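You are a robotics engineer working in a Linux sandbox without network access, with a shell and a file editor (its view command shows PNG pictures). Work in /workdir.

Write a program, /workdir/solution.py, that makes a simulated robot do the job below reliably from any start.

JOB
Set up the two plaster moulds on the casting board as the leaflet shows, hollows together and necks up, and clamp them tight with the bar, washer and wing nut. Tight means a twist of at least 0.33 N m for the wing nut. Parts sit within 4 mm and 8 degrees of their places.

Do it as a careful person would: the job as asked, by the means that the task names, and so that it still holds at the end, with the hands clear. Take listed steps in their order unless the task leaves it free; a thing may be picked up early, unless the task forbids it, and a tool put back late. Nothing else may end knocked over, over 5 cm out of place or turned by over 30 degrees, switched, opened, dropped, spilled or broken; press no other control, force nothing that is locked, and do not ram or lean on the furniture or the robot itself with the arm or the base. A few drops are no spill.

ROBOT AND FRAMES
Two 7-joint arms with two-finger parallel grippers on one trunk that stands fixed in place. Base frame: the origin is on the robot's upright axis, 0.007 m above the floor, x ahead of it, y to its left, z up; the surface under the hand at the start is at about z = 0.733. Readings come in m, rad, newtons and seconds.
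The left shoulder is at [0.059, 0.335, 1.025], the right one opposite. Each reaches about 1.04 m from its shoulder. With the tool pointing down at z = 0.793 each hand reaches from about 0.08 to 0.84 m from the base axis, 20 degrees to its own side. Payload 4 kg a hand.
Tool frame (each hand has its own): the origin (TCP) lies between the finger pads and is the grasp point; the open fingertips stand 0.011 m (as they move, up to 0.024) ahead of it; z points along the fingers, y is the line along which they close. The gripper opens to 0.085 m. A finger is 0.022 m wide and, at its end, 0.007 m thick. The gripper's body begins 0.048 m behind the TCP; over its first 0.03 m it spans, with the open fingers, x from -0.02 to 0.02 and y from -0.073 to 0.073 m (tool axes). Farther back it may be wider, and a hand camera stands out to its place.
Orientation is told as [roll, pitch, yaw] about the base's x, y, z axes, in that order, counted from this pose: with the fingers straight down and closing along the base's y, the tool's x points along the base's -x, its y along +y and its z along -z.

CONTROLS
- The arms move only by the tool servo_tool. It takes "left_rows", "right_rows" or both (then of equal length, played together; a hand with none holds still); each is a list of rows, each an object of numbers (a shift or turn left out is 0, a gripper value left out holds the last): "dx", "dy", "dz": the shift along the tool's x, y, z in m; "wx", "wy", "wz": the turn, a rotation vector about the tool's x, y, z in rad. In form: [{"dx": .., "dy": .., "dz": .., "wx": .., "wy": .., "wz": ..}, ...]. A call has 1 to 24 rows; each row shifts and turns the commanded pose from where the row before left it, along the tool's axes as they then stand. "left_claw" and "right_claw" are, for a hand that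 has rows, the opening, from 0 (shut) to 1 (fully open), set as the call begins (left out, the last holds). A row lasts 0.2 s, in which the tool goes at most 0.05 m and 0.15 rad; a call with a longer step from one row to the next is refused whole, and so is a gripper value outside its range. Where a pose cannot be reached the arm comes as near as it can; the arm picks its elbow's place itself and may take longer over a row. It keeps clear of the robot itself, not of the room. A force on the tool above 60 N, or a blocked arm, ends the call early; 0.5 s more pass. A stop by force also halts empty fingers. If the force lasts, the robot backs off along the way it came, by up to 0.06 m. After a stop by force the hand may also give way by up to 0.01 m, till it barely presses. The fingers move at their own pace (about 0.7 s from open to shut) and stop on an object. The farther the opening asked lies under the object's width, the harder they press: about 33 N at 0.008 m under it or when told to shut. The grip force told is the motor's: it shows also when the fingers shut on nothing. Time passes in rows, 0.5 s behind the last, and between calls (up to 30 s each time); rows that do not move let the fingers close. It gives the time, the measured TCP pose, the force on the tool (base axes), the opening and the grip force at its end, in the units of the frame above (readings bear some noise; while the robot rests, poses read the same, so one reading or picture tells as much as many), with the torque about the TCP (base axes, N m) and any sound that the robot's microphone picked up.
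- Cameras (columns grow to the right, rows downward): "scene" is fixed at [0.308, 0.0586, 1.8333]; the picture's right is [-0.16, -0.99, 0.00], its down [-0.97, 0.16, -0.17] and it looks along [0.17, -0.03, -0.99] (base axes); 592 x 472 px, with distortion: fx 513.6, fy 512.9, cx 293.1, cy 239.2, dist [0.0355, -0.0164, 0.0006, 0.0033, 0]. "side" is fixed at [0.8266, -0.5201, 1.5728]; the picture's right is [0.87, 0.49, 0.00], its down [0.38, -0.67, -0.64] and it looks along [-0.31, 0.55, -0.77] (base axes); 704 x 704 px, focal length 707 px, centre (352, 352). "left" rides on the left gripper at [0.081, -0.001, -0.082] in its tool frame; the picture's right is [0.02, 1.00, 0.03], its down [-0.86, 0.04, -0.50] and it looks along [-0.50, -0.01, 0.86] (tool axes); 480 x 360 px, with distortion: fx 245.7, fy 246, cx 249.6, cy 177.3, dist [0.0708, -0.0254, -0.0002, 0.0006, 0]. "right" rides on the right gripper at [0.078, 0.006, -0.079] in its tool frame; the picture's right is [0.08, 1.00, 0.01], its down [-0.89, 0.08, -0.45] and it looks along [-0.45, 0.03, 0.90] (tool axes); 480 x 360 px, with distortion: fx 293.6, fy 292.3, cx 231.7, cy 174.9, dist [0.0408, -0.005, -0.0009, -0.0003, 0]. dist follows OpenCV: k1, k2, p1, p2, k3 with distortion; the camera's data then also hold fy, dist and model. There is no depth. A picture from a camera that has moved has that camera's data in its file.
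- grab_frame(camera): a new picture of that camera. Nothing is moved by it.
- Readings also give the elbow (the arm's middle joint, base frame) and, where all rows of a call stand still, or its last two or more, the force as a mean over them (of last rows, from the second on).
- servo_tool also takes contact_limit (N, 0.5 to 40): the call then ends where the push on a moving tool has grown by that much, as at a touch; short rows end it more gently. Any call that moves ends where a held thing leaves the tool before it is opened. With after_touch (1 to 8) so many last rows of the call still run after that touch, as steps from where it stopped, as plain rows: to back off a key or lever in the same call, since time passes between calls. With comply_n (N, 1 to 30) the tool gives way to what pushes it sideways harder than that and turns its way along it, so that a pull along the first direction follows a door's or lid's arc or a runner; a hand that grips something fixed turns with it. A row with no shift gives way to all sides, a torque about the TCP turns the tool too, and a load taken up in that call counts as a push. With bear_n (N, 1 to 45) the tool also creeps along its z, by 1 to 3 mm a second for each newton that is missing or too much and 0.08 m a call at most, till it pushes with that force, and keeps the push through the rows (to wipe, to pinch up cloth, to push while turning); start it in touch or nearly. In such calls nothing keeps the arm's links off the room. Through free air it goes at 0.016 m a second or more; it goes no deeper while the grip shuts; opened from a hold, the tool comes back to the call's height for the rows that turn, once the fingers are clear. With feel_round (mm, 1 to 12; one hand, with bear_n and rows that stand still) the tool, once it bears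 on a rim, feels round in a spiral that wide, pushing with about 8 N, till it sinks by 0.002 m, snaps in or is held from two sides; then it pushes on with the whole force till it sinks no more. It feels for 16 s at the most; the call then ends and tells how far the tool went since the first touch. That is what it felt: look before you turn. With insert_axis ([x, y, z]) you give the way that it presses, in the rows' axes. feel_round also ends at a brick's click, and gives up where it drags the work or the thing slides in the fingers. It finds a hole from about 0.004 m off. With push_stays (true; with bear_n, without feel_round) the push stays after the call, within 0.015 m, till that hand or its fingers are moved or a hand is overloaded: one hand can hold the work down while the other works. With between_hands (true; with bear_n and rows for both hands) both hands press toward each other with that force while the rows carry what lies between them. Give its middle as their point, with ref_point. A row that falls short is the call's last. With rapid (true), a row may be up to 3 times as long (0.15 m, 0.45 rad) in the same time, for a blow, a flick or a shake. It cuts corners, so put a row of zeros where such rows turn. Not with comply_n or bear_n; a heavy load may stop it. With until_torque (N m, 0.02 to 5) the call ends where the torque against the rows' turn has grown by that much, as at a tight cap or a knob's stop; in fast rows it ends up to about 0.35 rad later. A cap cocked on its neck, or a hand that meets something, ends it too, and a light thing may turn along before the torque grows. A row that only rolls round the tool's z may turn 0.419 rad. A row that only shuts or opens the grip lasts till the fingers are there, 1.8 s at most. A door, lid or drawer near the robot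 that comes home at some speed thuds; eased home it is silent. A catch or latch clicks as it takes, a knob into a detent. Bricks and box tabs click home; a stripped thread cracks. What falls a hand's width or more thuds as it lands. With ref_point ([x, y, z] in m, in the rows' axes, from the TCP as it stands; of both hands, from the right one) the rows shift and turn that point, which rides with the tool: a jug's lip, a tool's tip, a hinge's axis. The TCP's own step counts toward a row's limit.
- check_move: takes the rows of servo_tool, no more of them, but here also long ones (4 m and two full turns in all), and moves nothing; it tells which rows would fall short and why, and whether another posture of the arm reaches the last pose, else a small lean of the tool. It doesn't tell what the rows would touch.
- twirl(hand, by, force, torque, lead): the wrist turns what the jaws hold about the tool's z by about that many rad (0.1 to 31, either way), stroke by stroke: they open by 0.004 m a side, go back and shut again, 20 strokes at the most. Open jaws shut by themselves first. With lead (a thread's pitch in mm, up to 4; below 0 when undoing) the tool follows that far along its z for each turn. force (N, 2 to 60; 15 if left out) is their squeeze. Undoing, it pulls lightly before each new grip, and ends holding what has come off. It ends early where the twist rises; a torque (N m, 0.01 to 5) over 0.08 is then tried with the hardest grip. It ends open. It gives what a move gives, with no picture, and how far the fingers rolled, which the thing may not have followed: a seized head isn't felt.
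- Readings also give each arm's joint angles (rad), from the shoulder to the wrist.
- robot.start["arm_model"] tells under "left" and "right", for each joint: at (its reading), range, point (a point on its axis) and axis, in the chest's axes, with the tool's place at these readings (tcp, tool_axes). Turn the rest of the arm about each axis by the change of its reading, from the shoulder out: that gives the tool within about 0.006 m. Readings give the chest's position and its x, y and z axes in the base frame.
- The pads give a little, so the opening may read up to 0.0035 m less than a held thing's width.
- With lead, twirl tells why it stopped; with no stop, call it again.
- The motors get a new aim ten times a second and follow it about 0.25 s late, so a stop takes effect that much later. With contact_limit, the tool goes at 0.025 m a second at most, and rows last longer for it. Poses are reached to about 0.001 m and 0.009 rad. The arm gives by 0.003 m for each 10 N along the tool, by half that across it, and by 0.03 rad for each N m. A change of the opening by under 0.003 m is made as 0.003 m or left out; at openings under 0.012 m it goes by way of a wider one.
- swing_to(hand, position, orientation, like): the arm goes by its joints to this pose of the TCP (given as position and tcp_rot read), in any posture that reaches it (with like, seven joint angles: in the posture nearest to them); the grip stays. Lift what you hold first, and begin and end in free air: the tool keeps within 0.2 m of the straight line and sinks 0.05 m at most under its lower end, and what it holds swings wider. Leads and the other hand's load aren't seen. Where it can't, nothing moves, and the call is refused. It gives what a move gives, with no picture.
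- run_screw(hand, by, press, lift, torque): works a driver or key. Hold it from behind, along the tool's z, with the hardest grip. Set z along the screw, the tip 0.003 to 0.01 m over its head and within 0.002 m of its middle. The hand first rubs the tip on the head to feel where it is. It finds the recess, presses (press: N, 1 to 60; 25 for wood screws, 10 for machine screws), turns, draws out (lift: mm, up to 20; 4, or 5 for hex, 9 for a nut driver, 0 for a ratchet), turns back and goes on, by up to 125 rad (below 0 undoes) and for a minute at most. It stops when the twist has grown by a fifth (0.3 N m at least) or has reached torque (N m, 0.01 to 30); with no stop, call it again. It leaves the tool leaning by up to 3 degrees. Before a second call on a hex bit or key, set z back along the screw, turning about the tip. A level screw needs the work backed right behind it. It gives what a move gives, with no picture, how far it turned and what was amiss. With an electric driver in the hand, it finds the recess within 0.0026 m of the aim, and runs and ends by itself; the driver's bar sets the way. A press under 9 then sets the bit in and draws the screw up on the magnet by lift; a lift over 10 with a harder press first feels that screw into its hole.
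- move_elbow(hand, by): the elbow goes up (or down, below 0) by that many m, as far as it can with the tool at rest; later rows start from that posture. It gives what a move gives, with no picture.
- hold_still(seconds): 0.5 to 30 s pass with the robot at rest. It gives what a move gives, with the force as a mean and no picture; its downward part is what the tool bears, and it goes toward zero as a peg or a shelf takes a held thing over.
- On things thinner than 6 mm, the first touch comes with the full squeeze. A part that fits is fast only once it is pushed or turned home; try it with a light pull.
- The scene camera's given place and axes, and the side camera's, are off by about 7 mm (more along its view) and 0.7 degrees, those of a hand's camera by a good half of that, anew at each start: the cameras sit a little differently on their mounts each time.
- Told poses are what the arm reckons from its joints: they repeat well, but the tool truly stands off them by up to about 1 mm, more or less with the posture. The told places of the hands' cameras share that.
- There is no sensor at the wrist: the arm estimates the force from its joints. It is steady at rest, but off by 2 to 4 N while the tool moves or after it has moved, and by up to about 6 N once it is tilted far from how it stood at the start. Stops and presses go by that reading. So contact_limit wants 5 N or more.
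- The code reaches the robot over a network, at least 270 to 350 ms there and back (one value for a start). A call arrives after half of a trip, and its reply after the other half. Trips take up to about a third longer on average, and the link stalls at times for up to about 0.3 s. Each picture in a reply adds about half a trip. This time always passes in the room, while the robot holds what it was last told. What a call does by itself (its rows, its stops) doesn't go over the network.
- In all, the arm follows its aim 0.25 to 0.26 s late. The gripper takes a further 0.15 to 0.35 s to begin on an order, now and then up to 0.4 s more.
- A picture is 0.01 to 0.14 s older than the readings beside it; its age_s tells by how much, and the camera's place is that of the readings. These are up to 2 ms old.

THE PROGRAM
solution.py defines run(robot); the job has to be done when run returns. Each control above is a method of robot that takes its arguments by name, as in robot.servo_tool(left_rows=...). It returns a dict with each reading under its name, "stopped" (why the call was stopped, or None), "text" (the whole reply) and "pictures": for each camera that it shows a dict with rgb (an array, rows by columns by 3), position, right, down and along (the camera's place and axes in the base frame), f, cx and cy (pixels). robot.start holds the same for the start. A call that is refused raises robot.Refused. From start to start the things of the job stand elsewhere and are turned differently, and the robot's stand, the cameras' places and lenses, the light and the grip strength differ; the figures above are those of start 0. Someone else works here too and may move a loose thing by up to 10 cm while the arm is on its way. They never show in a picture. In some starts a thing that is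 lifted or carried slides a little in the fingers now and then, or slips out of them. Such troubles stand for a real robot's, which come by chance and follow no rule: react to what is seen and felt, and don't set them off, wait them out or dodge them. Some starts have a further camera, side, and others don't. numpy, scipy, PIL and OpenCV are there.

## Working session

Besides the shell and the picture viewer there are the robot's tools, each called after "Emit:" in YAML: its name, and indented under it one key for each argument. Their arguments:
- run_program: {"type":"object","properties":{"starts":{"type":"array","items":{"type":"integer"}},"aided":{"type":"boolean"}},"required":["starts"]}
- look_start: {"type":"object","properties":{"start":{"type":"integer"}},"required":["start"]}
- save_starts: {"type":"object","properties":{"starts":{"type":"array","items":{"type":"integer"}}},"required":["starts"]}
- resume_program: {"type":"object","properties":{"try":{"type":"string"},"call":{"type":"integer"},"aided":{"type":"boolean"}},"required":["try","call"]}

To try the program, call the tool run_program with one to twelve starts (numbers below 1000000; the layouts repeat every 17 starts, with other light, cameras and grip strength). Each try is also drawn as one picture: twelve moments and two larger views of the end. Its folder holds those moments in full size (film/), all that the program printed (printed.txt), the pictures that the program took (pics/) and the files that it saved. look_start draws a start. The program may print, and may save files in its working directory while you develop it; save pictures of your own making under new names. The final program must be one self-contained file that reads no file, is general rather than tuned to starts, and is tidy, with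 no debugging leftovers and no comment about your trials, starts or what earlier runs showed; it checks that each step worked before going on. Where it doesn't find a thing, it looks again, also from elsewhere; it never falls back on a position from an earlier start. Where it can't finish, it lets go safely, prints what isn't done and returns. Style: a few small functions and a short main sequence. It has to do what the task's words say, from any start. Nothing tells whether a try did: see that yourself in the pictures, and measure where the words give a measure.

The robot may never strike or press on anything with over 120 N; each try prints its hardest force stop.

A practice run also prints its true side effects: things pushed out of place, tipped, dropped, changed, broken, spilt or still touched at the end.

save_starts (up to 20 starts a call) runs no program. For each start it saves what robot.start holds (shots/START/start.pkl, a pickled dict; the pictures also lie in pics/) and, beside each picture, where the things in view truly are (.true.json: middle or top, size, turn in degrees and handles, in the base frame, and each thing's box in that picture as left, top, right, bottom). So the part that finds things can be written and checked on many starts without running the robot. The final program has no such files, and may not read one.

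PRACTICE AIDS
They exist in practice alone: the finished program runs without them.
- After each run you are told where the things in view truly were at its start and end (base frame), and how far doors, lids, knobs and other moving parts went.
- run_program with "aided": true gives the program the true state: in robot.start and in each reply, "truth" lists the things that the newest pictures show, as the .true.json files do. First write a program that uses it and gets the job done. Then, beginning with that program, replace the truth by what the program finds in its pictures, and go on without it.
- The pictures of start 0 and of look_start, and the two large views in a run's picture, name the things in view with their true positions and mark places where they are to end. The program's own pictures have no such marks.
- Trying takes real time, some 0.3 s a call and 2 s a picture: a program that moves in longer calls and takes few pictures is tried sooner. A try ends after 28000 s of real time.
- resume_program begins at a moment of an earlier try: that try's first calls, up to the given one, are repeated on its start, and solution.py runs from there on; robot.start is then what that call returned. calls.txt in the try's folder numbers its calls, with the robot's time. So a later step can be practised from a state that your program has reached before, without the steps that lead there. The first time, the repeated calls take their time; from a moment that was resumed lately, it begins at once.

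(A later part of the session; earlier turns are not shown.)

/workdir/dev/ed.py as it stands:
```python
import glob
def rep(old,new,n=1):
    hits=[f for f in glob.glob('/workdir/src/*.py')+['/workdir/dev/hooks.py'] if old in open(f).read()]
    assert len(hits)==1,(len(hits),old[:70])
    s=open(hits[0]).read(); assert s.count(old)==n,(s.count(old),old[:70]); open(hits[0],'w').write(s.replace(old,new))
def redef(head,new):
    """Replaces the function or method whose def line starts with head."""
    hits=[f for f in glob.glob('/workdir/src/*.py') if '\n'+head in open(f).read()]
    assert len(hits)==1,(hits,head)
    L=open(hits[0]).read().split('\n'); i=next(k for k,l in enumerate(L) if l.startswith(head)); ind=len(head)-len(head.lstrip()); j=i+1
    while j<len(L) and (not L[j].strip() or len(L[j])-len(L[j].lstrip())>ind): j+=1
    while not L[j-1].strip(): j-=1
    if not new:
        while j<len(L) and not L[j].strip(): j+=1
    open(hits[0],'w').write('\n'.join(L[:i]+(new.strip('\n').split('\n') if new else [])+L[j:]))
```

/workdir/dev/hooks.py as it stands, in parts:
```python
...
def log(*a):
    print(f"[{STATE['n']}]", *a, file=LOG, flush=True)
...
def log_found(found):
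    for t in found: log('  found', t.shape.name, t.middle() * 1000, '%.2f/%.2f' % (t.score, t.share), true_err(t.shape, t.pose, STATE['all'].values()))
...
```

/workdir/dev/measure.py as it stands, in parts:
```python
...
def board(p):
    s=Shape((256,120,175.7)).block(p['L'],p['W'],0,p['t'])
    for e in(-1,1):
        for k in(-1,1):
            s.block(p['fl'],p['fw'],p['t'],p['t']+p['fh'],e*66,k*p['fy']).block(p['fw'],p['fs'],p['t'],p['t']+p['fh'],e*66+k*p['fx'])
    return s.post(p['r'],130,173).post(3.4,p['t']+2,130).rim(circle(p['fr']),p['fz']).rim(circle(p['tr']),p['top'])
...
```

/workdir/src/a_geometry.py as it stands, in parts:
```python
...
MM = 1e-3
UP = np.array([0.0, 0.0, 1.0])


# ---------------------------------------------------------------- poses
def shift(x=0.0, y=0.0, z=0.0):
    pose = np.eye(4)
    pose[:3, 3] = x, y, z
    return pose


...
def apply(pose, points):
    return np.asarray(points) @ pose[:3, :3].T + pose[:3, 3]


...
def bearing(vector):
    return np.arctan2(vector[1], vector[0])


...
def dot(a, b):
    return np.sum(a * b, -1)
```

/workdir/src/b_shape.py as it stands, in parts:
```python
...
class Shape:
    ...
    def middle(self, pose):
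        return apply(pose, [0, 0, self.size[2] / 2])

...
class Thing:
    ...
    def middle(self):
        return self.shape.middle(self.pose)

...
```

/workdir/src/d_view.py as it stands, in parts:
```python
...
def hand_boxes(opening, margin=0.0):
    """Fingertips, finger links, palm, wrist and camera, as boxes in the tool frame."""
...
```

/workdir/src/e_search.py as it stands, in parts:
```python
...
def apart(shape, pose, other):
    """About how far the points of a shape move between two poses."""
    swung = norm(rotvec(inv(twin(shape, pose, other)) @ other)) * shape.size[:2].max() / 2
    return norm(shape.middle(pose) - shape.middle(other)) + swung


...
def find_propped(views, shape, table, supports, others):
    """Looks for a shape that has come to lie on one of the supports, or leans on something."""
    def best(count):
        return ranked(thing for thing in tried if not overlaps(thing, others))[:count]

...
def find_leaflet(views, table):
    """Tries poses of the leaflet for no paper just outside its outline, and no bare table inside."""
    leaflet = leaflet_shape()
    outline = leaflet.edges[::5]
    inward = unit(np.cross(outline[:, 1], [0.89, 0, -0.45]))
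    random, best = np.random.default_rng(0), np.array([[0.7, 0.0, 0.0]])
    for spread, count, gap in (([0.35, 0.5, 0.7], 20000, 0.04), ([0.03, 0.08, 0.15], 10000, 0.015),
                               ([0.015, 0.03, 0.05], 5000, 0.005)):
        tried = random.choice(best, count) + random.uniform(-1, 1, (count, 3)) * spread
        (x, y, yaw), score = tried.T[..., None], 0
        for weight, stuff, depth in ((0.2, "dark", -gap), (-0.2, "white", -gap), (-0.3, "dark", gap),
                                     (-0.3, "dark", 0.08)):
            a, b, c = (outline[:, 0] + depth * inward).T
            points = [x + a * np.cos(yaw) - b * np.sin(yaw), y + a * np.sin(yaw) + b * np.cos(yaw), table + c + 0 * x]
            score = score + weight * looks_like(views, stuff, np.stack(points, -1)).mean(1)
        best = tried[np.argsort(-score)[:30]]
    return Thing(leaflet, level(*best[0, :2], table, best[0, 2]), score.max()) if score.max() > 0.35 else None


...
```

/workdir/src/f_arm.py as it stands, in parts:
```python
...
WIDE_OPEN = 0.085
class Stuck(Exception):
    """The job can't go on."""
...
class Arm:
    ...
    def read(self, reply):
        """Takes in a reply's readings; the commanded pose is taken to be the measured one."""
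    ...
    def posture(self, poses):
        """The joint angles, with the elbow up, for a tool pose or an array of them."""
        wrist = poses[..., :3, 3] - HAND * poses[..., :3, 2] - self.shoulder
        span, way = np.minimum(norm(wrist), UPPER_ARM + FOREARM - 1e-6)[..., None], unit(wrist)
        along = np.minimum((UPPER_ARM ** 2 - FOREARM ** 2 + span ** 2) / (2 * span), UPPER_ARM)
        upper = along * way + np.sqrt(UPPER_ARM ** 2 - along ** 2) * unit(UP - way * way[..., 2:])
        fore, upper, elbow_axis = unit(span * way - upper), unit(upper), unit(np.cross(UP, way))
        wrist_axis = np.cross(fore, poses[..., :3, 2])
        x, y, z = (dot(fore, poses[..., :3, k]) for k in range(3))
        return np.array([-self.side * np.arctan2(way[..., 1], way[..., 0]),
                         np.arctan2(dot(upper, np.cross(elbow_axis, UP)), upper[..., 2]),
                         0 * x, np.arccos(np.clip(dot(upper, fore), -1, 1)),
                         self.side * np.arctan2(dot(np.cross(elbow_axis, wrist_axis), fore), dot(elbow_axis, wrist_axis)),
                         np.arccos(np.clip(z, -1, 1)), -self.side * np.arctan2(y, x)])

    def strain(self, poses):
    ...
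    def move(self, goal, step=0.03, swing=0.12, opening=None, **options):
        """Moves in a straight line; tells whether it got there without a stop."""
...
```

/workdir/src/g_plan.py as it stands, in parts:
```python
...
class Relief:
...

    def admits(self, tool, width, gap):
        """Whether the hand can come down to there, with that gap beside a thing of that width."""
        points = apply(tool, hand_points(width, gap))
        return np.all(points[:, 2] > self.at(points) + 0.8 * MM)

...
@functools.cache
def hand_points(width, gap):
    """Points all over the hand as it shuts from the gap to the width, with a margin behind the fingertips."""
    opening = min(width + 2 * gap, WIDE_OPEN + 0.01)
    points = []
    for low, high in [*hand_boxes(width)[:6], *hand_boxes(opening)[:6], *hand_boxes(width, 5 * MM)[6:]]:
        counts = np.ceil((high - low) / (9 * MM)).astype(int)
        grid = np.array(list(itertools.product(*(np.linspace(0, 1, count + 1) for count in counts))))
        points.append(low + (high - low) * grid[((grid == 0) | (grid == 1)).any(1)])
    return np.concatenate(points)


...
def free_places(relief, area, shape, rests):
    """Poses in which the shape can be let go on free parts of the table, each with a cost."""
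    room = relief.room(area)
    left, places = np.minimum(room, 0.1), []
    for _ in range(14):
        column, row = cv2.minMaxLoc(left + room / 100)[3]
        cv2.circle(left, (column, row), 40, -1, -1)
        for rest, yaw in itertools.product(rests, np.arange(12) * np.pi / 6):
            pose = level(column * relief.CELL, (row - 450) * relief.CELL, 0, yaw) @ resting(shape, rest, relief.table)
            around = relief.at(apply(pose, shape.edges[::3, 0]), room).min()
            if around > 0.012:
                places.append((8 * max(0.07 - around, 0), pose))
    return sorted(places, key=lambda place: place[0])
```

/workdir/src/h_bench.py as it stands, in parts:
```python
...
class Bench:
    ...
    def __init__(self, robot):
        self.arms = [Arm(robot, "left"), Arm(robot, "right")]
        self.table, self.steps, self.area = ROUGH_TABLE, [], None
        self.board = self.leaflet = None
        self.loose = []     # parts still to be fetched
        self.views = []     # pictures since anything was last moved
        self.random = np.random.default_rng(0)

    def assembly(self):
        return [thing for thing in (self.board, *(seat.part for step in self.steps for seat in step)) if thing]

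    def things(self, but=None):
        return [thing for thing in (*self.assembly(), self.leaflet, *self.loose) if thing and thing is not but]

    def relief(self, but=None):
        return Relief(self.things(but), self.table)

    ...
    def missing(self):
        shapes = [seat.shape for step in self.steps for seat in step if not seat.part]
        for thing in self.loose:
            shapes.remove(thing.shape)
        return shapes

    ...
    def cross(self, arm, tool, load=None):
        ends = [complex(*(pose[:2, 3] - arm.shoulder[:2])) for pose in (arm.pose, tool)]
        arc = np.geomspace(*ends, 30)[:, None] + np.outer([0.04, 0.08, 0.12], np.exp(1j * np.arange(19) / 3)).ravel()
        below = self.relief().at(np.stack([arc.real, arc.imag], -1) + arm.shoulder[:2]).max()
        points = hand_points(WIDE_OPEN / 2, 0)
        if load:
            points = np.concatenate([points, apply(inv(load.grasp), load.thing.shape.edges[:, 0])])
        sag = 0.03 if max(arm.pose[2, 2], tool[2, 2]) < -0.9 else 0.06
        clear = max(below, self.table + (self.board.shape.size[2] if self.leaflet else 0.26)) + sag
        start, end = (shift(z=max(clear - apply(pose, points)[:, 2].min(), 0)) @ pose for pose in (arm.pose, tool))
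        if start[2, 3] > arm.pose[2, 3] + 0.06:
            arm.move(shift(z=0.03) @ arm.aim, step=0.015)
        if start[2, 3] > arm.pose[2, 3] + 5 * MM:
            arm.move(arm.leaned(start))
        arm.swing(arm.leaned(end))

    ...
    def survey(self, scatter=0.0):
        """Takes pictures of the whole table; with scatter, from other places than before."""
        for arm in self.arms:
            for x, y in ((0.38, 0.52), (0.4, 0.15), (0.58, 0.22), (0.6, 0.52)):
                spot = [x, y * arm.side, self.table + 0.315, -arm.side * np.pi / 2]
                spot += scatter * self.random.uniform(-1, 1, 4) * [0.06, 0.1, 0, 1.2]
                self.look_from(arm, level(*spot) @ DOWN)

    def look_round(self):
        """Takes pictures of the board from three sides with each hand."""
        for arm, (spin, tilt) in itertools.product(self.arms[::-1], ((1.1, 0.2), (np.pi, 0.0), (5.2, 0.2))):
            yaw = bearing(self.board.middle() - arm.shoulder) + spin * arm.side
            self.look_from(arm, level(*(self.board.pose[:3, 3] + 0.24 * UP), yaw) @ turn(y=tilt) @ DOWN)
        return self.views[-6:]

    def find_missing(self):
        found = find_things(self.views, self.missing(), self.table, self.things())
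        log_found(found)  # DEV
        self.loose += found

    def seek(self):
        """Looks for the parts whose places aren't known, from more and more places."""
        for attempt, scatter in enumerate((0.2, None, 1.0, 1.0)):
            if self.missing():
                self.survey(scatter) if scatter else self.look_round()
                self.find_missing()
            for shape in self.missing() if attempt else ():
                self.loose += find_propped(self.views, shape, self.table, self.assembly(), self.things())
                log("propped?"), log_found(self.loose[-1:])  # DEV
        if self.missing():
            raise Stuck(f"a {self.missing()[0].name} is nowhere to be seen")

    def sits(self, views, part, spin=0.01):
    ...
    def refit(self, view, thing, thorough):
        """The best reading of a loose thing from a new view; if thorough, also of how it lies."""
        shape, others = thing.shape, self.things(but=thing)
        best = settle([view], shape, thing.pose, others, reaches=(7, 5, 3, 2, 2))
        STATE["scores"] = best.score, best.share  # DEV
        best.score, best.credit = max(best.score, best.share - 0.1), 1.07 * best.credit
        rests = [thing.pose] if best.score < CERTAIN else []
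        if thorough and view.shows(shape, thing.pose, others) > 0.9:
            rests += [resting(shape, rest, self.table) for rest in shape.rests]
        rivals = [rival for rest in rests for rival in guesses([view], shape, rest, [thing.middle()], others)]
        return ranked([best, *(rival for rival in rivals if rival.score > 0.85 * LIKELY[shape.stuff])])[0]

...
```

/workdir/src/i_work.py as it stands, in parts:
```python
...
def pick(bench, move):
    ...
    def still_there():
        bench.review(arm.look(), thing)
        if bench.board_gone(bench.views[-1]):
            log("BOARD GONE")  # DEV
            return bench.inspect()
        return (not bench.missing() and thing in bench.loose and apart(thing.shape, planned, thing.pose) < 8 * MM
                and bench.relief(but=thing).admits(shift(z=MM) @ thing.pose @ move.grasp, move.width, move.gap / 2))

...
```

View /tmp/m.png

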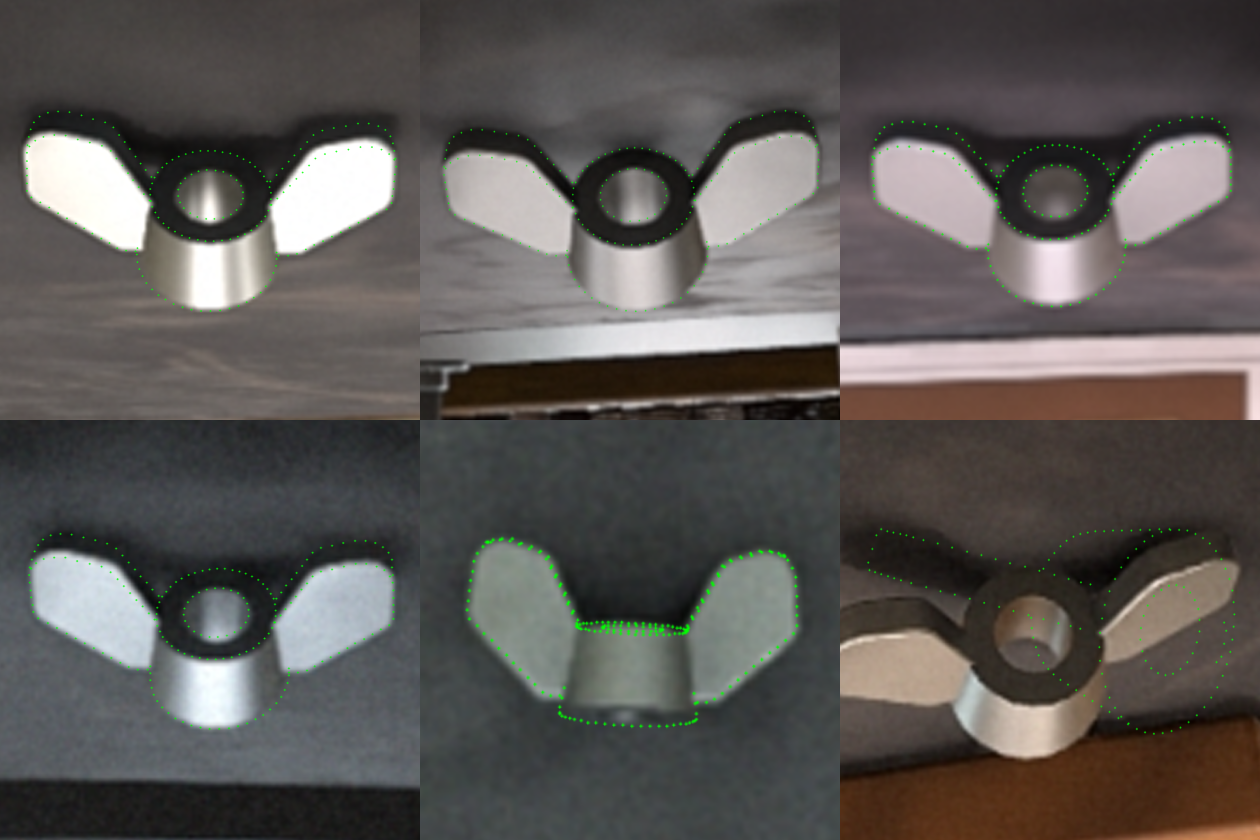

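```bash
cd /workdir && python3 - <<'E'
exec(open('dev/ed.py').read())
rep('''    def admits(self, tool, width, gap):
        """Whether the hand can come down to there, with that gap beside a thing of that width."""
        points = apply(tool, hand_points(width, gap))''','''    def admits(self, tool, width, gap, margin=5 * MM):
        """Whether the hand can come down to there, with that gap beside a thing of that width."""
        points = apply(tool, hand_points(width, gap, margin))''')
rep('def hand_points(width, gap):','def hand_points(width, gap, margin):')
rep('*hand_boxes(width, 5 * MM)[6:]','*hand_boxes(width, margin)[6:]')
rep('hand_points(WIDE_OPEN / 2, 0)','hand_points(WIDE_OPEN / 2, 0, 5 * MM)')
rep('''        return (not bench.missing() and thing in bench.loose and apart(thing.shape, planned, thing.pose) < 8 * MM
                and bench.relief(but=thing).admits(shift(z=MM) @ thing.pose @ move.grasp, move.width, move.gap / 2))''',
'''        tool = shift(z=MM) @ thing.pose @ move.grasp
        return (not bench.missing() and apart(thing.shape, planned, thing.pose) < 8 * MM
                and bench.relief(but=thing).admits(tool, move.width, move.gap / 2, margin=0.0))''')
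rep('''UP = np.array([0.0, 0.0, 1.0])
''','''UP = np.array([0.0, 0.0, 1.0])
RANDOM = np.random.default_rng(0)
''')
rep("    random, best = np.random.default_rng(0), np.array([[0.7, 0.0, 0.0]])\n","    best = np.array([[0.7, 0.0, 0.0]])\n")
rep("tried = random.choice(best, count) + random.uniform(","tried = RANDOM.choice(best, count) + RANDOM.uniform(")
rep("        self.random = np.random.default_rng(0)\n","")
rep("self.random.uniform","RANDOM.uniform")
rep("itertools.product(rests, np.arange(12) * np.pi / 6):","itertools.product(rests, (np.arange(12) + RANDOM.uniform()) * np.pi / 6):")
rep('''        best.score, best.credit = max(best.score, best.share - 0.1), 1.07 * best.credit
''','''        best.score = max(best.score, best.share - 0.1)
        best.credit *= 1.35 if shape.name == "wing nut" else 1.07       # the nut's ways of lying look much alike
''')
E
awk 'length>120 {print FILENAME": "FNR}' src/*.py; cat dev/digest.py; cat dev/r_go.py; cat dev/build.py
```

```text
src/f_arm.py: 54
import sys,glob,re,numpy as np
for d in sorted(glob.glob(f'/workdir/runs/{sys.argv[1]}*'),key=lambda d:int(d.split('start')[1])):
    L=open(d+'/log.txt').read().split('\n'); out=[]; tw=[]; moves=0; last=None; picked=True
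    for l in L:
        f=lambda p:[float(x) for x in re.search(p,l).group(1).split()]
        show=False
        if 'MOVE' in l:
            moves+=1
            if not picked: out.append('  not picked: '+last[:125])
            last=l; picked=False; show='SIDE' in l and 'nut' not in l
        elif 'held' in l: picked=True; x=f(r'\[([-\d. ]+)\]$'); show=f(r'share ([\d.]+)')[0]<.42 or max(np.abs(x[:3]))>2.5 or abs(x[4])>60
        elif ' review ' in l: show=f(r'moved ([\d.]+)')[0]>5 or f(r' ([\d.]+) \(')[0]<.45
        elif ' other ' in l: show=True
        elif 'track' in l: show=f(r'track ([\d.]+)')[0]<.42 or ('err' in l and max(np.abs(f(r'err \[([-\d. ]+)\]')))>1.9)
        elif 'over seat' in l: show=f(r'seat ([-\d.]+)')[0]>=2; l=l[:40]
        elif 'seated' in l: x=f(r' \[([-\d. ]+)\] goal'); show=f(r' ([\d.]+) \[')[0]<.42 or max(np.abs(x[:3]))>2 or max(np.abs(x[3:5]))>50
        elif 'twist' in l: tw.append(f(r'twist ([-\d.]+)')[0])
        elif 'found' in l: show=moves>0 and 'nut' not in l or ('err' in l and max(np.abs(f(r'err \[([-\d. ]+)\]')))>3)
        elif 'probe' in l or 'inspected' in l or 'calibrated' in l or ' err ' in l or 'END' in l or not l.strip(): pass
        else: show=True
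        if show: out.append('  '+l[:135])
    T=open(d+'/trace.txt').read()
    print(d.split('/')[-1],'moves',moves,L[-2],'strokes',len(tw),tw[-3:],'sounds',re.findall(r'^(\d+) .*?((?:sound|heard)[^\]]{0,40})',T,re.M)[:8],'short',len(re.findall('out of reach',T)))
    n=int(sys.argv[2]) if len(sys.argv)>2 else 14
    print('\n'.join(out[:n]+(['  ... %d more'%(len(out)-n)] if len(out)>n else []))) if out else 0
def resumed(robot):
    bench, move = restore(robot)
    assemble(bench); tighten(bench)
    for arm in bench.arms: bench.park(arm)
"""build.py final | dev | resume CHECKPOINT.pkl SCRIPT.py  -> /workdir/solution.py"""
import glob,sys,base64,zlib
mode=sys.argv[1]
src=''.join(l for f in sorted(glob.glob('/workdir/src/*.py')) for l in open(f) if mode!='final' or '# DEV' not in l)
if mode!='final': src+=open('/workdir/dev/hooks.py').read()
if mode=='resume':
    src+='CHECKPOINT=%r\n'%base64.b64encode(zlib.compress(open(sys.argv[2],'rb').read())).decode()+open(sys.argv[3]).read()
compile(src,'solution.py','exec'); open('/workdir/solution.py','w').write(src); print(mode,len(src.split('\n')),'lines')
```

```bash
cd /workdir && python3 - <<'E'
exec(open('dev/ed.py').read())
rep('''        return np.array([-self.side * np.arctan2(way[..., 1], way[..., 0]),
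                         np.arctan2(dot(upper, np.cross(elbow_axis, UP)), upper[..., 2]),
                         0 * x, np.arccos(np.clip(dot(upper, fore), -1, 1)),
                         self.side * np.arctan2(dot(np.cross(elbow_axis, wrist_axis), fore), dot(elbow_axis, wrist_axis)),
                         np.arccos(np.clip(z, -1, 1)), -self.side * np.arctan2(y, x)])
''','''        swivel = -self.side * np.arctan2(way[..., 1], way[..., 0])
        lift = np.arctan2(dot(upper, np.cross(elbow_axis, UP)), upper[..., 2])
        twist = self.side * np.arctan2(dot(np.cross(elbow_axis, wrist_axis), fore), dot(elbow_axis, wrist_axis))
        elbow, bend = np.arccos(np.clip([dot(upper, fore), z], -1, 1))
        return np.array([swivel, lift, 0 * lift, elbow, twist, bend, -self.side * np.arctan2(y, x)])
''')
redef("    def seek(",'''    def seek(self):
        """Looks for the parts whose places aren't known, from more and more places."""
        for attempt, look in enumerate((self.survey, self.look_round, self.survey, self.survey)):
            if self.missing():
                look(scatter=min(0.2 + 0.4 * attempt, 1))
                self.find_missing()
            for shape in self.missing() if attempt else ():
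                self.loose += find_propped(self.views, shape, self.table, self.assembly(), self.things())
                log("propped?"), log_found(self.loose[-1:])  # DEV
        if self.missing():
            raise Stuck(f"a {self.missing()[0].name} is nowhere to be seen")
''')
rep('''    def look_round(self):
        """Takes pictures of the board from three sides with each hand."""''','''    def look_round(self, scatter=0.0):
        """Takes pictures of the board from three sides with each hand."""''')
rep('''            yaw = bearing(self.board.middle() - arm.shoulder) + spin * arm.side
''','''            yaw = bearing(self.board.middle() - arm.shoulder) + spin * arm.side + scatter * RANDOM.uniform(-0.3, 0.3)
''')
E
python3 dev/build.py resume runs/025_start120/cp205.pkl dev/r_go.py
```

```text
resume 1639 lines
```

Emit:
resume_program:
  try: "025_start120"
  call: 205
  aided: true

```text
start 120: the program ran to its end; ended at 1635 s after 442 calls; force stops 0; side effects: none; picture: runs/026_start120/film.png
truly, at the start (base frame, m): casting board middle [0.556, 0.094, 0.831], turned -94.0 degrees; mould foot middle [0.567, 0.399, 0.761], turned -141.0 degrees; mould collar middle [0.494, 0.275, 0.765], turned -109.0 degrees; mould half middle [0.388, 0.243, 0.789], turned 48.0 degrees; mould half middle [0.691, 0.181, 0.789], turned 142.0 degrees; mould foot middle [0.744, -0.178, 0.761], turned -155.0 degrees; mould collar middle [0.514, -0.248, 0.765], turned -64.0 degrees; mould half middle [0.41, -0.086, 0.789], turned -8.0 degrees; mould half middle [0.528, -0.081, 0.789], turned -172.0 degrees; clamp bar middle [0.43, 0.083, 0.756], turned -97.0 degrees; thrust washer middle [0.707, 0.016, 0.753], turned 77.0 degrees;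 wing nut middle [0.74, -0.05, 0.756], turned -121.0 degrees
truly, at the end (base frame, m): casting board middle [0.557, 0.094, 0.831], turned -94.0 degrees; mould foot middle [0.554, 0.033, 0.78], turned 86.0 degrees; mould collar middle [0.561, 0.156, 0.869], turned -94.0 degrees; mould half middle [0.562, 0.173, 0.822], turned 87.0 degrees; mould half middle [0.555, 0.051, 0.822], turned 86.0 degrees; mould foot middle [0.561, 0.155, 0.78], turned -94.0 degrees; mould collar middle [0.553, 0.033, 0.869], turned -94.0 degrees; mould half middle [0.56, 0.138, 0.822], turned -94.0 degrees; mould half middle [0.553, 0.015, 0.822], turned -94.0 degrees; clamp bar middle [0.557, 0.094, 0.883], turned -93.0 degrees; thrust washer middle [0.557, 0.094, 0.894], turned -144.0 degrees; wing nut middle [0.557, 0.094, 0.909], turned 91.0 degrees
```

```bash
cd /workdir && python3 dev/digest.py 026 60
```

```text
026_start120 moves 13 [442] END cpu 103 strokes 11 [0.04, 0.2, 0.78] sounds [] short 0
  [2] MOVE mould half left SIDE cost 1.60 from [ 564.8 -109.7  785.2] to [706.6 291.9 817. ] tilts [ 40. -50.] w 35 gap 9 cpu 1
  [15] REFUSED swing_to it found no way there; nothing moved
  [23]   found mould half [709.  282.8 787.8] 0.79/0.88 err [-0.  -1.2 -1.2] yaw -0.4 tilt 180.0/180
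  [23] MOVE mould half left SIDE cost 1.46 from [703.5 281.  798.4] to [706.8 292.  772. ] tilts [-30.  60.] w 50 gap 9 cpu 18
  [62]   found mould half [709.6 282.5 766. ] 0.74/0.76 err [-0.4 -0.5 -1. ] yaw 20.1 tilt 90.0/90
  [62] MOVE mould half left SIDE cost 1.58 from [715.5 264.3 778.5] to [ 602.4 -142.7  807.4] tilts [-20.  70.] w 50 gap 9 cpu 38
  [100]   found mould half [ 613.6 -138.4  788.6] 0.78/0.78 err [-0.4 -0.4 -0.4] yaw -0.0 tilt 0.0/0
  [152] DROPPED
  [175]   found mould collar [493.9 276.  765.2] 0.84/0.67 err [-0.1 -0.   0.2] yaw -0.2 tilt 0.0/0
  not picked: [141] MOVE mould collar left seat cost 0.00 from [493.6 274.9 774.1] to [559.6 154.7 877.6] tilts [0. 0.] w 50 gap 9 cpu 63
  [212]    held clamp bar share 0.81 [-0.1 -0.1  4.3  0.1  1.3 -2.9]
```

```bash
cd /workdir && python3 dev/build.py dev
```

```text
dev 1634 lines
```

Emit:
run_program:
  starts: [131,133,134,135,136,137,138,139,140,141,142,143]
  aided: true

```text
start 131: the program ran to its end; ended at 1003 s after 413 calls; force stops 0; side effects: none; picture: runs/027_start131/film.png
truly, at the start (base frame, m): casting board middle [0.576, 0.069, 0.837], turned -89.0 degrees; mould foot middle [0.48, -0.153, 0.761], turned 108.0 degrees; mould collar middle [0.528, 0.483, 0.766], turned 120.0 degrees; mould half middle [0.708, 0.199, 0.791], turned 98.0 degrees; mould half middle [0.533, 0.299, 0.791], turned 62.0 degrees; mould foot middle [0.428, -0.298, 0.761], turned -75.0 degrees; mould collar middle [0.407, 0.366, 0.766], turned 43.0 degrees; mould half middle [0.656, -0.302, 0.791], turned -31.0 degrees; mould half middle [0.658, -0.197, 0.791], turned 90.0 degrees; clamp bar middle [0.388, -0.027, 0.755], turned -89.0 degrees; thrust washer middle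 [0.372, 0.17, 0.752], turned 21.0 degrees; wing nut middle [0.555, -0.134, 0.755], turned -81.0 degrees
truly, at the end (base frame, m): casting board middle [0.576, 0.069, 0.837], turned -89.0 degrees; mould foot middle [0.576, 0.136, 0.781], turned 90.0 degrees; mould collar middle [0.578, 0.002, 0.879], turned 91.0 degrees; mould half middle [0.576, 0.117, 0.828], turned -90.0 degrees; mould half middle [0.576, 0.156, 0.828], turned 90.0 degrees; mould foot middle [0.578, 0.002, 0.781], turned -89.0 degrees; mould collar middle [0.577, 0.137, 0.88], turned 90.0 degrees; mould half middle [0.578, -0.017, 0.828], turned -89.0 degrees; mould half middle [0.577, 0.021, 0.828], turned 91.0 degrees; clamp bar middle [0.576, 0.068, 0.895], turned -90.0 degrees; thrust washer middle [0.577, 0.069, 0.907], turned 111.0 degrees; wing nut middle [0.576, 0.069, 0.924], turned 118.0 degrees
Done: both moulds are set up and clamped tight.

start 133: the program ran to its end; ended at 1292 s after 550 calls; force stops 0; side effects: none; picture: runs/027_start133/film.png
truly, at the start (base frame, m): casting board middle [0.596, 0.059, 0.837], turned 104.0 degrees; mould foot middle [0.447, 0.19, 0.758], turned -144.0 degrees; mould collar middle [0.39, -0.202, 0.762], turned -70.0 degrees; mould half middle [0.734, 0.09, 0.789], turned -4.0 degrees; mould half middle [0.536, 0.307, 0.789], turned -92.0 degrees; mould foot middle [0.727, 0.284, 0.758], turned 168.0 degrees; mould collar middle [0.435, -0.426, 0.762], turned -152.0 degrees; mould half middle [0.518, -0.251, 0.789], turned -9.0 degrees; mould half middle [0.641, -0.307, 0.789], turned -164.0 degrees; clamp bar middle [0.392, 0.015, 0.751], turned -88.0 degrees; thrust washer middle [0.615, -0.112,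 0.749], turned 166.0 degrees; wing nut middle [0.716, -0.191, 0.751], turned 171.0 degrees
truly, at the end (base frame, m): casting board middle [0.596, 0.059, 0.837], turned 104.0 degrees; mould foot middle [0.58, 0.127, 0.779], turned -76.0 degrees; mould collar middle [0.58, 0.127, 0.881], turned -76.0 degrees; mould half middle [0.585, 0.108, 0.827], turned -76.0 degrees; mould half middle [0.575, 0.146, 0.827], turned 104.0 degrees; mould foot middle [0.614, -0.008, 0.779], turned 104.0 degrees; mould collar middle [0.614, -0.008, 0.881], turned 104.0 degrees; mould half middle [0.609, 0.012, 0.827], turned 104.0 degrees; mould half middle [0.619, -0.027, 0.827], turned -76.0 degrees; clamp bar middle [0.598, 0.059, 0.897], turned -76.0 degrees; thrust washer middle [0.597, 0.059, 0.909], turned -179.0 degrees; wing nut middle [0.596, 0.059, 0.926], turned 102.0 degrees
Done: both moulds are set up and clamped tight.

start 134: the program ran to its end; ended at 1109 s after 458 calls; force stops 0; side effects: none; picture: runs/027_start134/film.png
truly, at the start (base frame, m): casting board middle [0.337, 0.053, 0.823], turned 95.0 degrees; mould foot middle [0.532, 0.381, 0.749], turned 127.0 degrees; mould collar middle [0.372, -0.301, 0.753], turned 163.0 degrees; mould half middle [0.609, 0.195, 0.778], turned -55.0 degrees; mould half middle [0.515, -0.026, 0.778], turned 106.0 degrees; mould foot middle [0.36, 0.245, 0.749], turned -49.0 degrees; mould collar middle [0.587, -0.391, 0.753], turned 173.0 degrees; mould half middle [0.372, -0.178, 0.778], turned -74.0 degrees; mould half middle [0.489, -0.22, 0.778], turned 80.0 degrees; clamp bar middle [0.276, -0.229, 0.743], turned -93.0 degrees; thrust washer middle [0.524, 0.233, 0.74],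 turned -140.0 degrees; wing nut middle [0.479, -0.296, 0.743], turned -44.0 degrees; leaflet middle [0.796, -0.093, 0.869], turned -96.0 degrees
truly, at the end (base frame, m): casting board middle [0.338, 0.053, 0.823], turned 95.0 degrees; mould foot middle [0.343, -0.013, 0.768], turned 95.0 degrees; mould collar middle [0.344, -0.014, 0.864], turned 95.0 degrees; mould half middle [0.342, 0.006, 0.814], turned 95.0 degrees; mould half middle [0.335, 0.099, 0.814], turned -85.0 degrees; mould foot middle [0.333, 0.118, 0.768], turned 95.0 degrees; mould collar middle [0.333, 0.118, 0.864], turned 95.0 degrees; mould half middle [0.331, 0.137, 0.814], turned 95.0 degrees; mould half middle [0.345, -0.032, 0.814], turned -85.0 degrees; clamp bar middle [0.338, 0.052, 0.879], turned -85.0 degrees; thrust washer middle [0.338, 0.053, 0.89], turned -46.0 degrees; wing nut middle [0.338, 0.053, 0.906], turned 142.0 degrees; number twelve tile middle [0.29, -0.925, 0.764], turned -132.0 degrees
Done: both moulds are set up and clamped tight.

start 135: the program ran to its end; ended at 1721 s after 663 calls; force stops 0; side effects: none; picture: runs/027_start135/film.png
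truly, at the start (base frame, m): casting board middle [0.548, 0.09, 0.824], turned -101.0 degrees; mould foot middle [0.487, -0.394, 0.746], turned -45.0 degrees; mould collar middle [0.59, 0.412, 0.751], turned -179.0 degrees; mould half middle [0.675, 0.352, 0.777], turned -58.0 degrees; mould half middle [0.562, 0.286, 0.777], turned -124.0 degrees; mould foot middle [0.482, -0.098, 0.746], turned 173.0 degrees; mould collar middle [0.456, 0.298, 0.751], turned 128.0 degrees; mould half middle [0.384, -0.159, 0.777], turned -171.0 degrees; mould half middle [0.612, -0.375, 0.777], turned 13.0 degrees; clamp bar middle [0.401, 0.117, 0.74], turned -82.0 degrees; thrust washer middle [0.613, -0.232, 0.737], turned -80.0 degrees; wing nut middle [0.335, -0.263, 0.74], turned -117.0 degrees; leaflet middle [0.792, 0.078, 0.865], turned -100.0 degrees
truly, at the end (base frame, m): casting board middle [0.548, 0.09, 0.824], turned -100.0 degrees; mould foot middle [0.536, 0.024, 0.767], turned -100.0 degrees; mould collar middle [0.536, 0.023, 0.867], turned -100.0 degrees; mould half middle [0.533, 0.004, 0.814], turned -100.0 degrees; mould half middle [0.557, 0.139, 0.814], turned -101.0 degrees; mould foot middle [0.561, 0.158, 0.767], turned 79.0 degrees; mould collar middle [0.561, 0.158, 0.867], turned 79.0 degrees; mould half middle [0.564, 0.178, 0.815], turned 79.0 degrees; mould half middle [0.54, 0.043, 0.814], turned 80.0 degrees; clamp bar middle [0.548, 0.089, 0.883], turned -100.0 degrees; thrust washer middle [0.547, 0.089, 0.895], turned -18.0 degrees; wing nut middle [0.548, 0.09, 0.912], turned -146.0 degrees; number twelve tile middle [0.351, -0.855, 0.761], turned -92.0 degrees
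Done: both moulds are set up and clamped tight.

start 136: the program ran to its end; ended at 977 s after 410 calls; force stops 0; side effects: none; picture: runs/027_start136/film.png
truly, at the start (base frame, m): casting board middle [0.628, 0.045, 0.816], turned 54.0 degrees; mould foot middle [0.7, 0.25, 0.745], turned 121.0 degrees; mould collar middle [0.481, -0.316, 0.749], turned -130.0 degrees; mould half middle [0.45, 0.307, 0.773], turned -9.0 degrees; mould half middle [0.539, 0.383, 0.773], turned -81.0 degrees; mould foot middle [0.689, 0.389, 0.745], turned -75.0 degrees; mould collar middle [0.68, -0.29, 0.749], turned 92.0 degrees; mould half middle [0.406, -0.235, 0.773], turned 92.0 degrees; mould half middle [0.584, -0.304, 0.773], turned 91.0 degrees; clamp bar middle [0.429, 0.02, 0.739], turned -122.0 degrees; thrust washer middle [0.56, -0.185, 0.737], turned -123.0 degrees; wing nut middle [0.409, 0.248, 0.739], turned -34.0 degrees; leaflet middle [0.862, -0.09, 0.865], turned -92.0 degrees
truly, at the end (base frame, m): casting board middle [0.63, 0.045, 0.816], turned 54.0 degrees; mould foot middle [0.594, -0.006, 0.764], turned 54.0 degrees; mould collar middle [0.593, -0.006, 0.855], turned -127.0 degrees; mould half middle [0.676, 0.11, 0.807], turned 54.0 degrees; mould half middle [0.655, 0.081, 0.807], turned -126.0 degrees; mould foot middle [0.666, 0.095, 0.764], turned 54.0 degrees; mould collar middle [0.666, 0.096, 0.855], turned -126.0 degrees; mould half middle [0.583, -0.02, 0.807], turned -126.0 degrees; mould half middle [0.604, 0.009, 0.807], turned 53.0 degrees; clamp bar middle [0.629, 0.044, 0.87], turned -126.0 degrees; thrust washer middle [0.629, 0.045, 0.881], turned -114.0 degrees; wing nut middle [0.63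, 0.045, 0.896], turned -20.0 degrees
Done: both moulds are set up and clamped tight.

start 137: the program ran to its end; ended at 1232 s after 491 calls; force stops 0; side effects: none; picture: runs/027_start137/film.png
truly, at the start (base frame, m): casting board middle [0.556, 0.094, 0.831], turned -94.0 degrees; mould foot middle [0.567, 0.399, 0.761], turned -141.0 degrees; mould collar middle [0.494, 0.275, 0.765], turned -109.0 degrees; mould half middle [0.388, 0.243, 0.789], turned 48.0 degrees; mould half middle [0.691, 0.181, 0.789], turned 142.0 degrees; mould foot middle [0.744, -0.179, 0.761], turned -155.0 degrees; mould collar middle [0.514, -0.248, 0.765], turned -64.0 degrees; mould half middle [0.41, -0.086, 0.789], turned -8.0 degrees; mould half middle [0.528, -0.081, 0.789], turned -172.0 degrees; clamp bar middle [0.43, 0.083, 0.756], turned -97.0 degrees; thrust washer middle [0.707, 0.015, 0.753], turned 77.0 degrees; wing nut middle [0.741, -0.05, 0.756], turned -121.0 degrees
truly, at the end (base frame, m): casting board middle [0.556, 0.094, 0.831], turned -94.0 degrees; mould foot middle [0.561, 0.155, 0.78], turned 86.0 degrees; mould collar middle [0.553, 0.033, 0.869], turned -93.0 degrees; mould half middle [0.562, 0.172, 0.822], turned 86.0 degrees; mould half middle [0.56, 0.137, 0.822], turned -94.0 degrees; mould foot middle [0.553, 0.033, 0.78], turned 86.0 degrees; mould collar middle [0.561, 0.154, 0.869], turned -94.0 degrees; mould half middle [0.552, 0.015, 0.822], turned -93.0 degrees; mould half middle [0.554, 0.051, 0.822], turned 87.0 degrees; clamp bar middle [0.557, 0.094, 0.883], turned -94.0 degrees; thrust washer middle [0.556, 0.093, 0.894], turned -16.0 degrees; wing nut middle [0.556, 0.094, 0.909],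 turned 71.0 degrees
Done: both moulds are set up and clamped tight.

start 138: the program ran to its end; ended at 1374 s after 563 calls; force stops 0; side effects: none; picture: runs/027_start138/film.png
truly, at the start (base frame, m): casting board middle [0.572, 0.028, 0.82], turned -90.0 degrees; mould foot middle [0.376, 0.239, 0.75], turned 90.0 degrees; mould collar middle [0.475, 0.254, 0.754], turned -122.0 degrees; mould half middle [0.344, 0.337, 0.778], turned 6.0 degrees; mould half middle [0.669, 0.33, 0.778], turned -142.0 degrees; mould foot middle [0.534, -0.208, 0.75], turned 158.0 degrees; mould collar middle [0.584, -0.311, 0.754], turned 41.0 degrees; mould half middle [0.458, -0.183, 0.778], turned 168.0 degrees; mould half middle [0.664, -0.19, 0.778], turned -106.0 degrees; clamp bar middle [0.43, 0.06, 0.744], turned -94.0 degrees; thrust washer middle [0.674, 0.012, 0.742], turned -166.0 degrees; wing nut middle [0.728, 0.059, 0.744], turned 56.0 degrees
truly, at the end (base frame, m): casting board middle [0.573, 0.027, 0.82], turned -90.0 degrees; mould foot middle [0.573, -0.034, 0.769], turned 90.0 degrees; mould collar middle [0.573, -0.034, 0.859], turned -90.0 degrees; mould half middle [0.573, 0.071, 0.812], turned -91.0 degrees; mould half middle [0.573, -0.017, 0.811], turned 90.0 degrees; mould foot middle [0.573, 0.089, 0.769], turned -91.0 degrees; mould collar middle [0.573, 0.089, 0.859], turned 89.0 degrees; mould half middle [0.573, 0.106, 0.812], turned 89.0 degrees; mould half middle [0.573, -0.052, 0.811], turned -90.0 degrees; clamp bar middle [0.573, 0.028, 0.873], turned -90.0 degrees; thrust washer middle [0.572, 0.028, 0.884], turned -173.0 degrees; wing nut middle [0.573, 0.027, 0.899], turned 40.0 degrees
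Done: both moulds are set up and clamped tight.

start 139: the program ran to its end; ended at 1070 s after 452 calls; force stops 0; side effects: none; picture: runs/027_start139/film.png
truly, at the start (base frame, m): casting board middle [0.529, -0.079, 0.822], turned -91.0 degrees; mould foot middle [0.553, 0.176, 0.75], turned -4.0 degrees; mould collar middle [0.404, 0.391, 0.754], turned 165.0 degrees; mould half middle [0.695, -0.049, 0.778], turned 180.0 degrees; mould half middle [0.612, 0.284, 0.778], turned -49.0 degrees; mould foot middle [0.402, -0.341, 0.75], turned 93.0 degrees; mould collar middle [0.385, -0.172, 0.754], turned -35.0 degrees; mould half middle [0.426, 0.094, 0.778], turned -129.0 degrees; mould half middle [0.64, -0.186, 0.778], turned -129.0 degrees; clamp bar middle [0.355, 0.092, 0.744], turned -82.0 degrees; thrust washer middle [0.697, 0.05, 0.741], turned 40.0 degrees; wing nut middle [0.563, -0.369, 0.744], turned 153.0 degrees
truly, at the end (base frame, m): casting board middle [0.529, -0.079, 0.822], turned -91.0 degrees; mould foot middle [0.528, -0.144, 0.769], turned -91.0 degrees; mould collar middle [0.531, -0.016, 0.863], turned 89.0 degrees; mould half middle [0.53, -0.034, 0.814], turned -91.0 degrees; mould half middle [0.529, -0.126, 0.813], turned 89.0 degrees; mould foot middle [0.531, -0.015, 0.769], turned 89.0 degrees; mould collar middle [0.529, -0.145, 0.862], turned -91.0 degrees; mould half middle [0.531, 0.003, 0.814], turned 89.0 degrees; mould half middle [0.528, -0.163, 0.813], turned -91.0 degrees; clamp bar middle [0.529, -0.08, 0.877], turned -91.0 degrees; thrust washer middle [0.529, -0.078, 0.889], turned -74.0 degrees; wing nut middle [0.529, -0.079, 0.904], turned -56.0 degrees
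Done: both moulds are set up and clamped tight.

start 140: the program ran to its end; ended at 981 s after 408 calls; force stops 0; side effects: none; picture: runs/027_start140/film.png
truly, at the start (base frame, m): casting board middle [0.511, -0.024, 0.817], turned -79.0 degrees; mould foot middle [0.399, 0.314, 0.745], turned 155.0 degrees; mould collar middle [0.533, 0.302, 0.749], turned -13.0 degrees; mould half middle [0.483, 0.217, 0.773], turned 37.0 degrees; mould half middle [0.685, -0.002, 0.773], turned -95.0 degrees; mould foot middle [0.502, -0.36, 0.745], turned -30.0 degrees; mould collar middle [0.402, -0.394, 0.749], turned 105.0 degrees; mould half middle [0.446, -0.246, 0.773], turned 12.0 degrees; mould half middle [0.556, -0.224, 0.773], turned 174.0 degrees; clamp bar middle [0.35, -0.028, 0.739], turned 85.0 degrees; thrust washer middle [0.458, 0.153, 0.736], turned 80.0 degrees; wing nut middle [0.641, 0.083, 0.739], turned 67.0 degrees
truly, at the end (base frame, m): casting board middle [0.511, -0.024, 0.817], turned -79.0 degrees; mould foot middle [0.522, -0.087, 0.764], turned 101.0 degrees; mould collar middle [0.522, -0.086, 0.857], turned -79.0 degrees; mould half middle [0.495, 0.058, 0.808], turned 101.0 degrees; mould half middle [0.502, 0.022, 0.808], turned -79.0 degrees; mould foot middle [0.499, 0.04, 0.764], turned -79.0 degrees; mould collar middle [0.499, 0.041, 0.857], turned 101.0 degrees; mould half middle [0.526, -0.105, 0.809], turned -79.0 degrees; mould half middle [0.519, -0.069, 0.809], turned 101.0 degrees; clamp bar middle [0.511, -0.022, 0.872], turned 100.0 degrees; thrust washer middle [0.51, -0.023, 0.883], turned 171.0 degrees; wing nut middle [0.511, -0.023, 0.899], turned -21.0 degrees
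Done: both moulds are set up and clamped tight.

start 141: the program ran to its end; ended at 1765 s after 601 calls; force stops 0; side effects: none; picture: runs/027_start141/film.png
truly, at the start (base frame, m): casting board middle [0.483, 0.185, 0.819], turned -174.0 degrees; mould foot middle [0.328, 0.347, 0.749], turned 39.0 degrees; mould collar middle [0.569, 0.327, 0.753], turned -7.0 degrees; mould half middle [0.443, 0.06, 0.777], turned -154.0 degrees; mould half middle [0.299, 0.246, 0.777], turned -140.0 degrees; mould foot middle [0.459, -0.173, 0.749], turned -68.0 degrees; mould collar middle [0.495, -0.27, 0.753], turned -26.0 degrees; mould half middle [0.547, -0.142, 0.777], turned -144.0 degrees; mould half middle [0.604, 0.073, 0.777], turned -3.0 degrees; clamp bar middle [0.429, -0.061, 0.743], turned 163.0 degrees; thrust washer middle [0.484, 0.421, 0.741], turned -36.0 degrees; wing nut middle [0.504, 0.067, 0.743], turned -90.0 degrees; leaflet middle [0.792, 0.143, 0.87], turned -91.0 degrees
truly, at the end (base frame, m): casting board middle [0.483, 0.185, 0.819], turned -174.0 degrees; mould foot middle [0.545, 0.19, 0.768], turned 5.0 degrees; mould collar middle [0.569, 0.327, 0.753], turned -7.0 degrees; mould half middle [0.384, -0.014, 0.755], turned -92.0 degrees; mould half middle [0.563, 0.192, 0.811], turned 5.0 degrees; mould foot middle [0.422, 0.179, 0.768], turned 6.0 degrees; mould collar middle [0.495, -0.27, 0.753], turned -26.0 degrees; mould half middle [0.44, 0.18, 0.811], turned 6.0 degrees; mould half middle [0.404, 0.177, 0.811], turned -174.0 degrees; clamp bar middle [0.589, -0.024, 0.743], turned -108.0 degrees; thrust washer middle [0.484, 0.421, 0.741], turned -36.0 degrees; wing nut middle [0.504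, 0.067, 0.743], turned -90.0 degrees
Not done, as a mould half won't go into its place. Still to do: mould half, mould collar, mould collar, clamp bar, washer, wing nut, tightening.

start 142: the program ran to its end; ended at 932 s after 397 calls; force stops 0; side effects: none; picture: runs/027_start142/film.png
truly, at the start (base frame, m): casting board middle [0.556, -0.106, 0.824], turned -86.0 degrees; mould foot middle [0.379, 0.123, 0.752], turned 93.0 degrees; mould collar middle [0.664, 0.273, 0.756], turned 171.0 degrees; mould half middle [0.718, -0.011, 0.781], turned -67.0 degrees; mould half middle [0.594, 0.163, 0.781], turned -39.0 degrees; mould foot middle [0.722, -0.164, 0.752], turned 89.0 degrees; mould collar middle [0.356, -0.312, 0.756], turned -138.0 degrees; mould half middle [0.566, -0.452, 0.781], turned 172.0 degrees; mould half middle [0.436, -0.353, 0.781], turned 118.0 degrees; clamp bar middle [0.376, -0.074, 0.746], turned -109.0 degrees; thrust washer middle [0.456, 0.033, 0.744], turned -157.0 degrees; wing nut middle [0.45, -0.085, 0.746], turned -92.0 degrees
truly, at the end (base frame, m): casting board middle [0.556, -0.106, 0.824], turned -86.0 degrees; mould foot middle [0.56, -0.17, 0.771], turned 94.0 degrees; mould collar middle [0.551, -0.043, 0.865], turned 94.0 degrees; mould half middle [0.552, -0.061, 0.816], turned -87.0 degrees; mould half middle [0.55, -0.024, 0.816], turned 93.0 degrees; mould foot middle [0.551, -0.042, 0.771], turned 94.0 degrees; mould collar middle [0.56, -0.17, 0.864], turned -86.0 degrees; mould half middle [0.559, -0.151, 0.816], turned 94.0 degrees; mould half middle [0.562, -0.188, 0.816], turned -86.0 degrees; clamp bar middle [0.555, -0.106, 0.879], turned -86.0 degrees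; thrust washer middle [0.555, -0.106, 0.891], turned -63.0 degrees; wing nut middle [0.556, -0.106, 0.906], turned 55.0 degrees
Done: both moulds are set up and clamped tight.

start 143: the program ran to its end; ended at 2040 s after 696 calls; force stops 0; side effects: none; picture: runs/027_start143/film.png
truly, at the start (base frame, m): casting board middle [0.543, 0.052, 0.822], turned -109.0 degrees; mould foot middle [0.729, -0.258, 0.751], turned 171.0 degrees; mould collar middle [0.355, -0.163, 0.755], turned 100.0 degrees; mould half middle [0.661, -0.065, 0.779], turned -157.0 degrees; mould half middle [0.377, 0.296, 0.779], turned -52.0 degrees; mould foot middle [0.659, 0.363, 0.751], turned 32.0 degrees; mould collar middle [0.48, 0.352, 0.755], turned 160.0 degrees; mould half middle [0.46, -0.107, 0.779], turned -43.0 degrees; mould half middle [0.544, -0.182, 0.779], turned 91.0 degrees; clamp bar middle [0.397, 0.021, 0.745], turned -95.0 degrees; thrust washer middle [0.693, 0.292, 0.742], turned 0.0 degrees; wing nut middle [0.412, 0.172, 0.745], turned -93.0 degrees; leaflet middle [0.858, 0.061, 0.871], turned -101.0 degrees
truly, at the end (base frame, m): casting board middle [0.575, -0.008, 0.822], turned -107.0 degrees; mould foot middle [0.594, 0.052, 0.77], turned -107.0 degrees; mould collar middle [0.355, -0.163, 0.755], turned 100.0 degrees; mould half middle [0.405, 0.264, 0.779], turned 140.0 degrees; mould half middle [0.599, 0.069, 0.814], turned 73.0 degrees; mould foot middle [0.556, -0.068, 0.77], turned 73.0 degrees; mould collar middle [0.48, 0.352, 0.755], turned 160.0 degrees; mould half middle [0.551, -0.086, 0.814], turned -107.0 degrees; mould half middle [0.561, -0.05, 0.814], turned 73.0 degrees; clamp bar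 middle [0.397, 0.021, 0.745], turned -95.0 degrees; thrust washer middle [0.693, 0.292, 0.742], turned 0.0 degrees; wing nut middle [0.412, 0.172, 0.745], turned -93.0 degrees; number twelve tile middle [0.365, -0.865, 0.767], turned -93.0 degrees
Not done, as a mould foot is nowhere to be seen. Still to do: mould foot, mould half, mould half, mould half, mould collar, mould collar, clamp bar, washer, wing nut, tightening.
```

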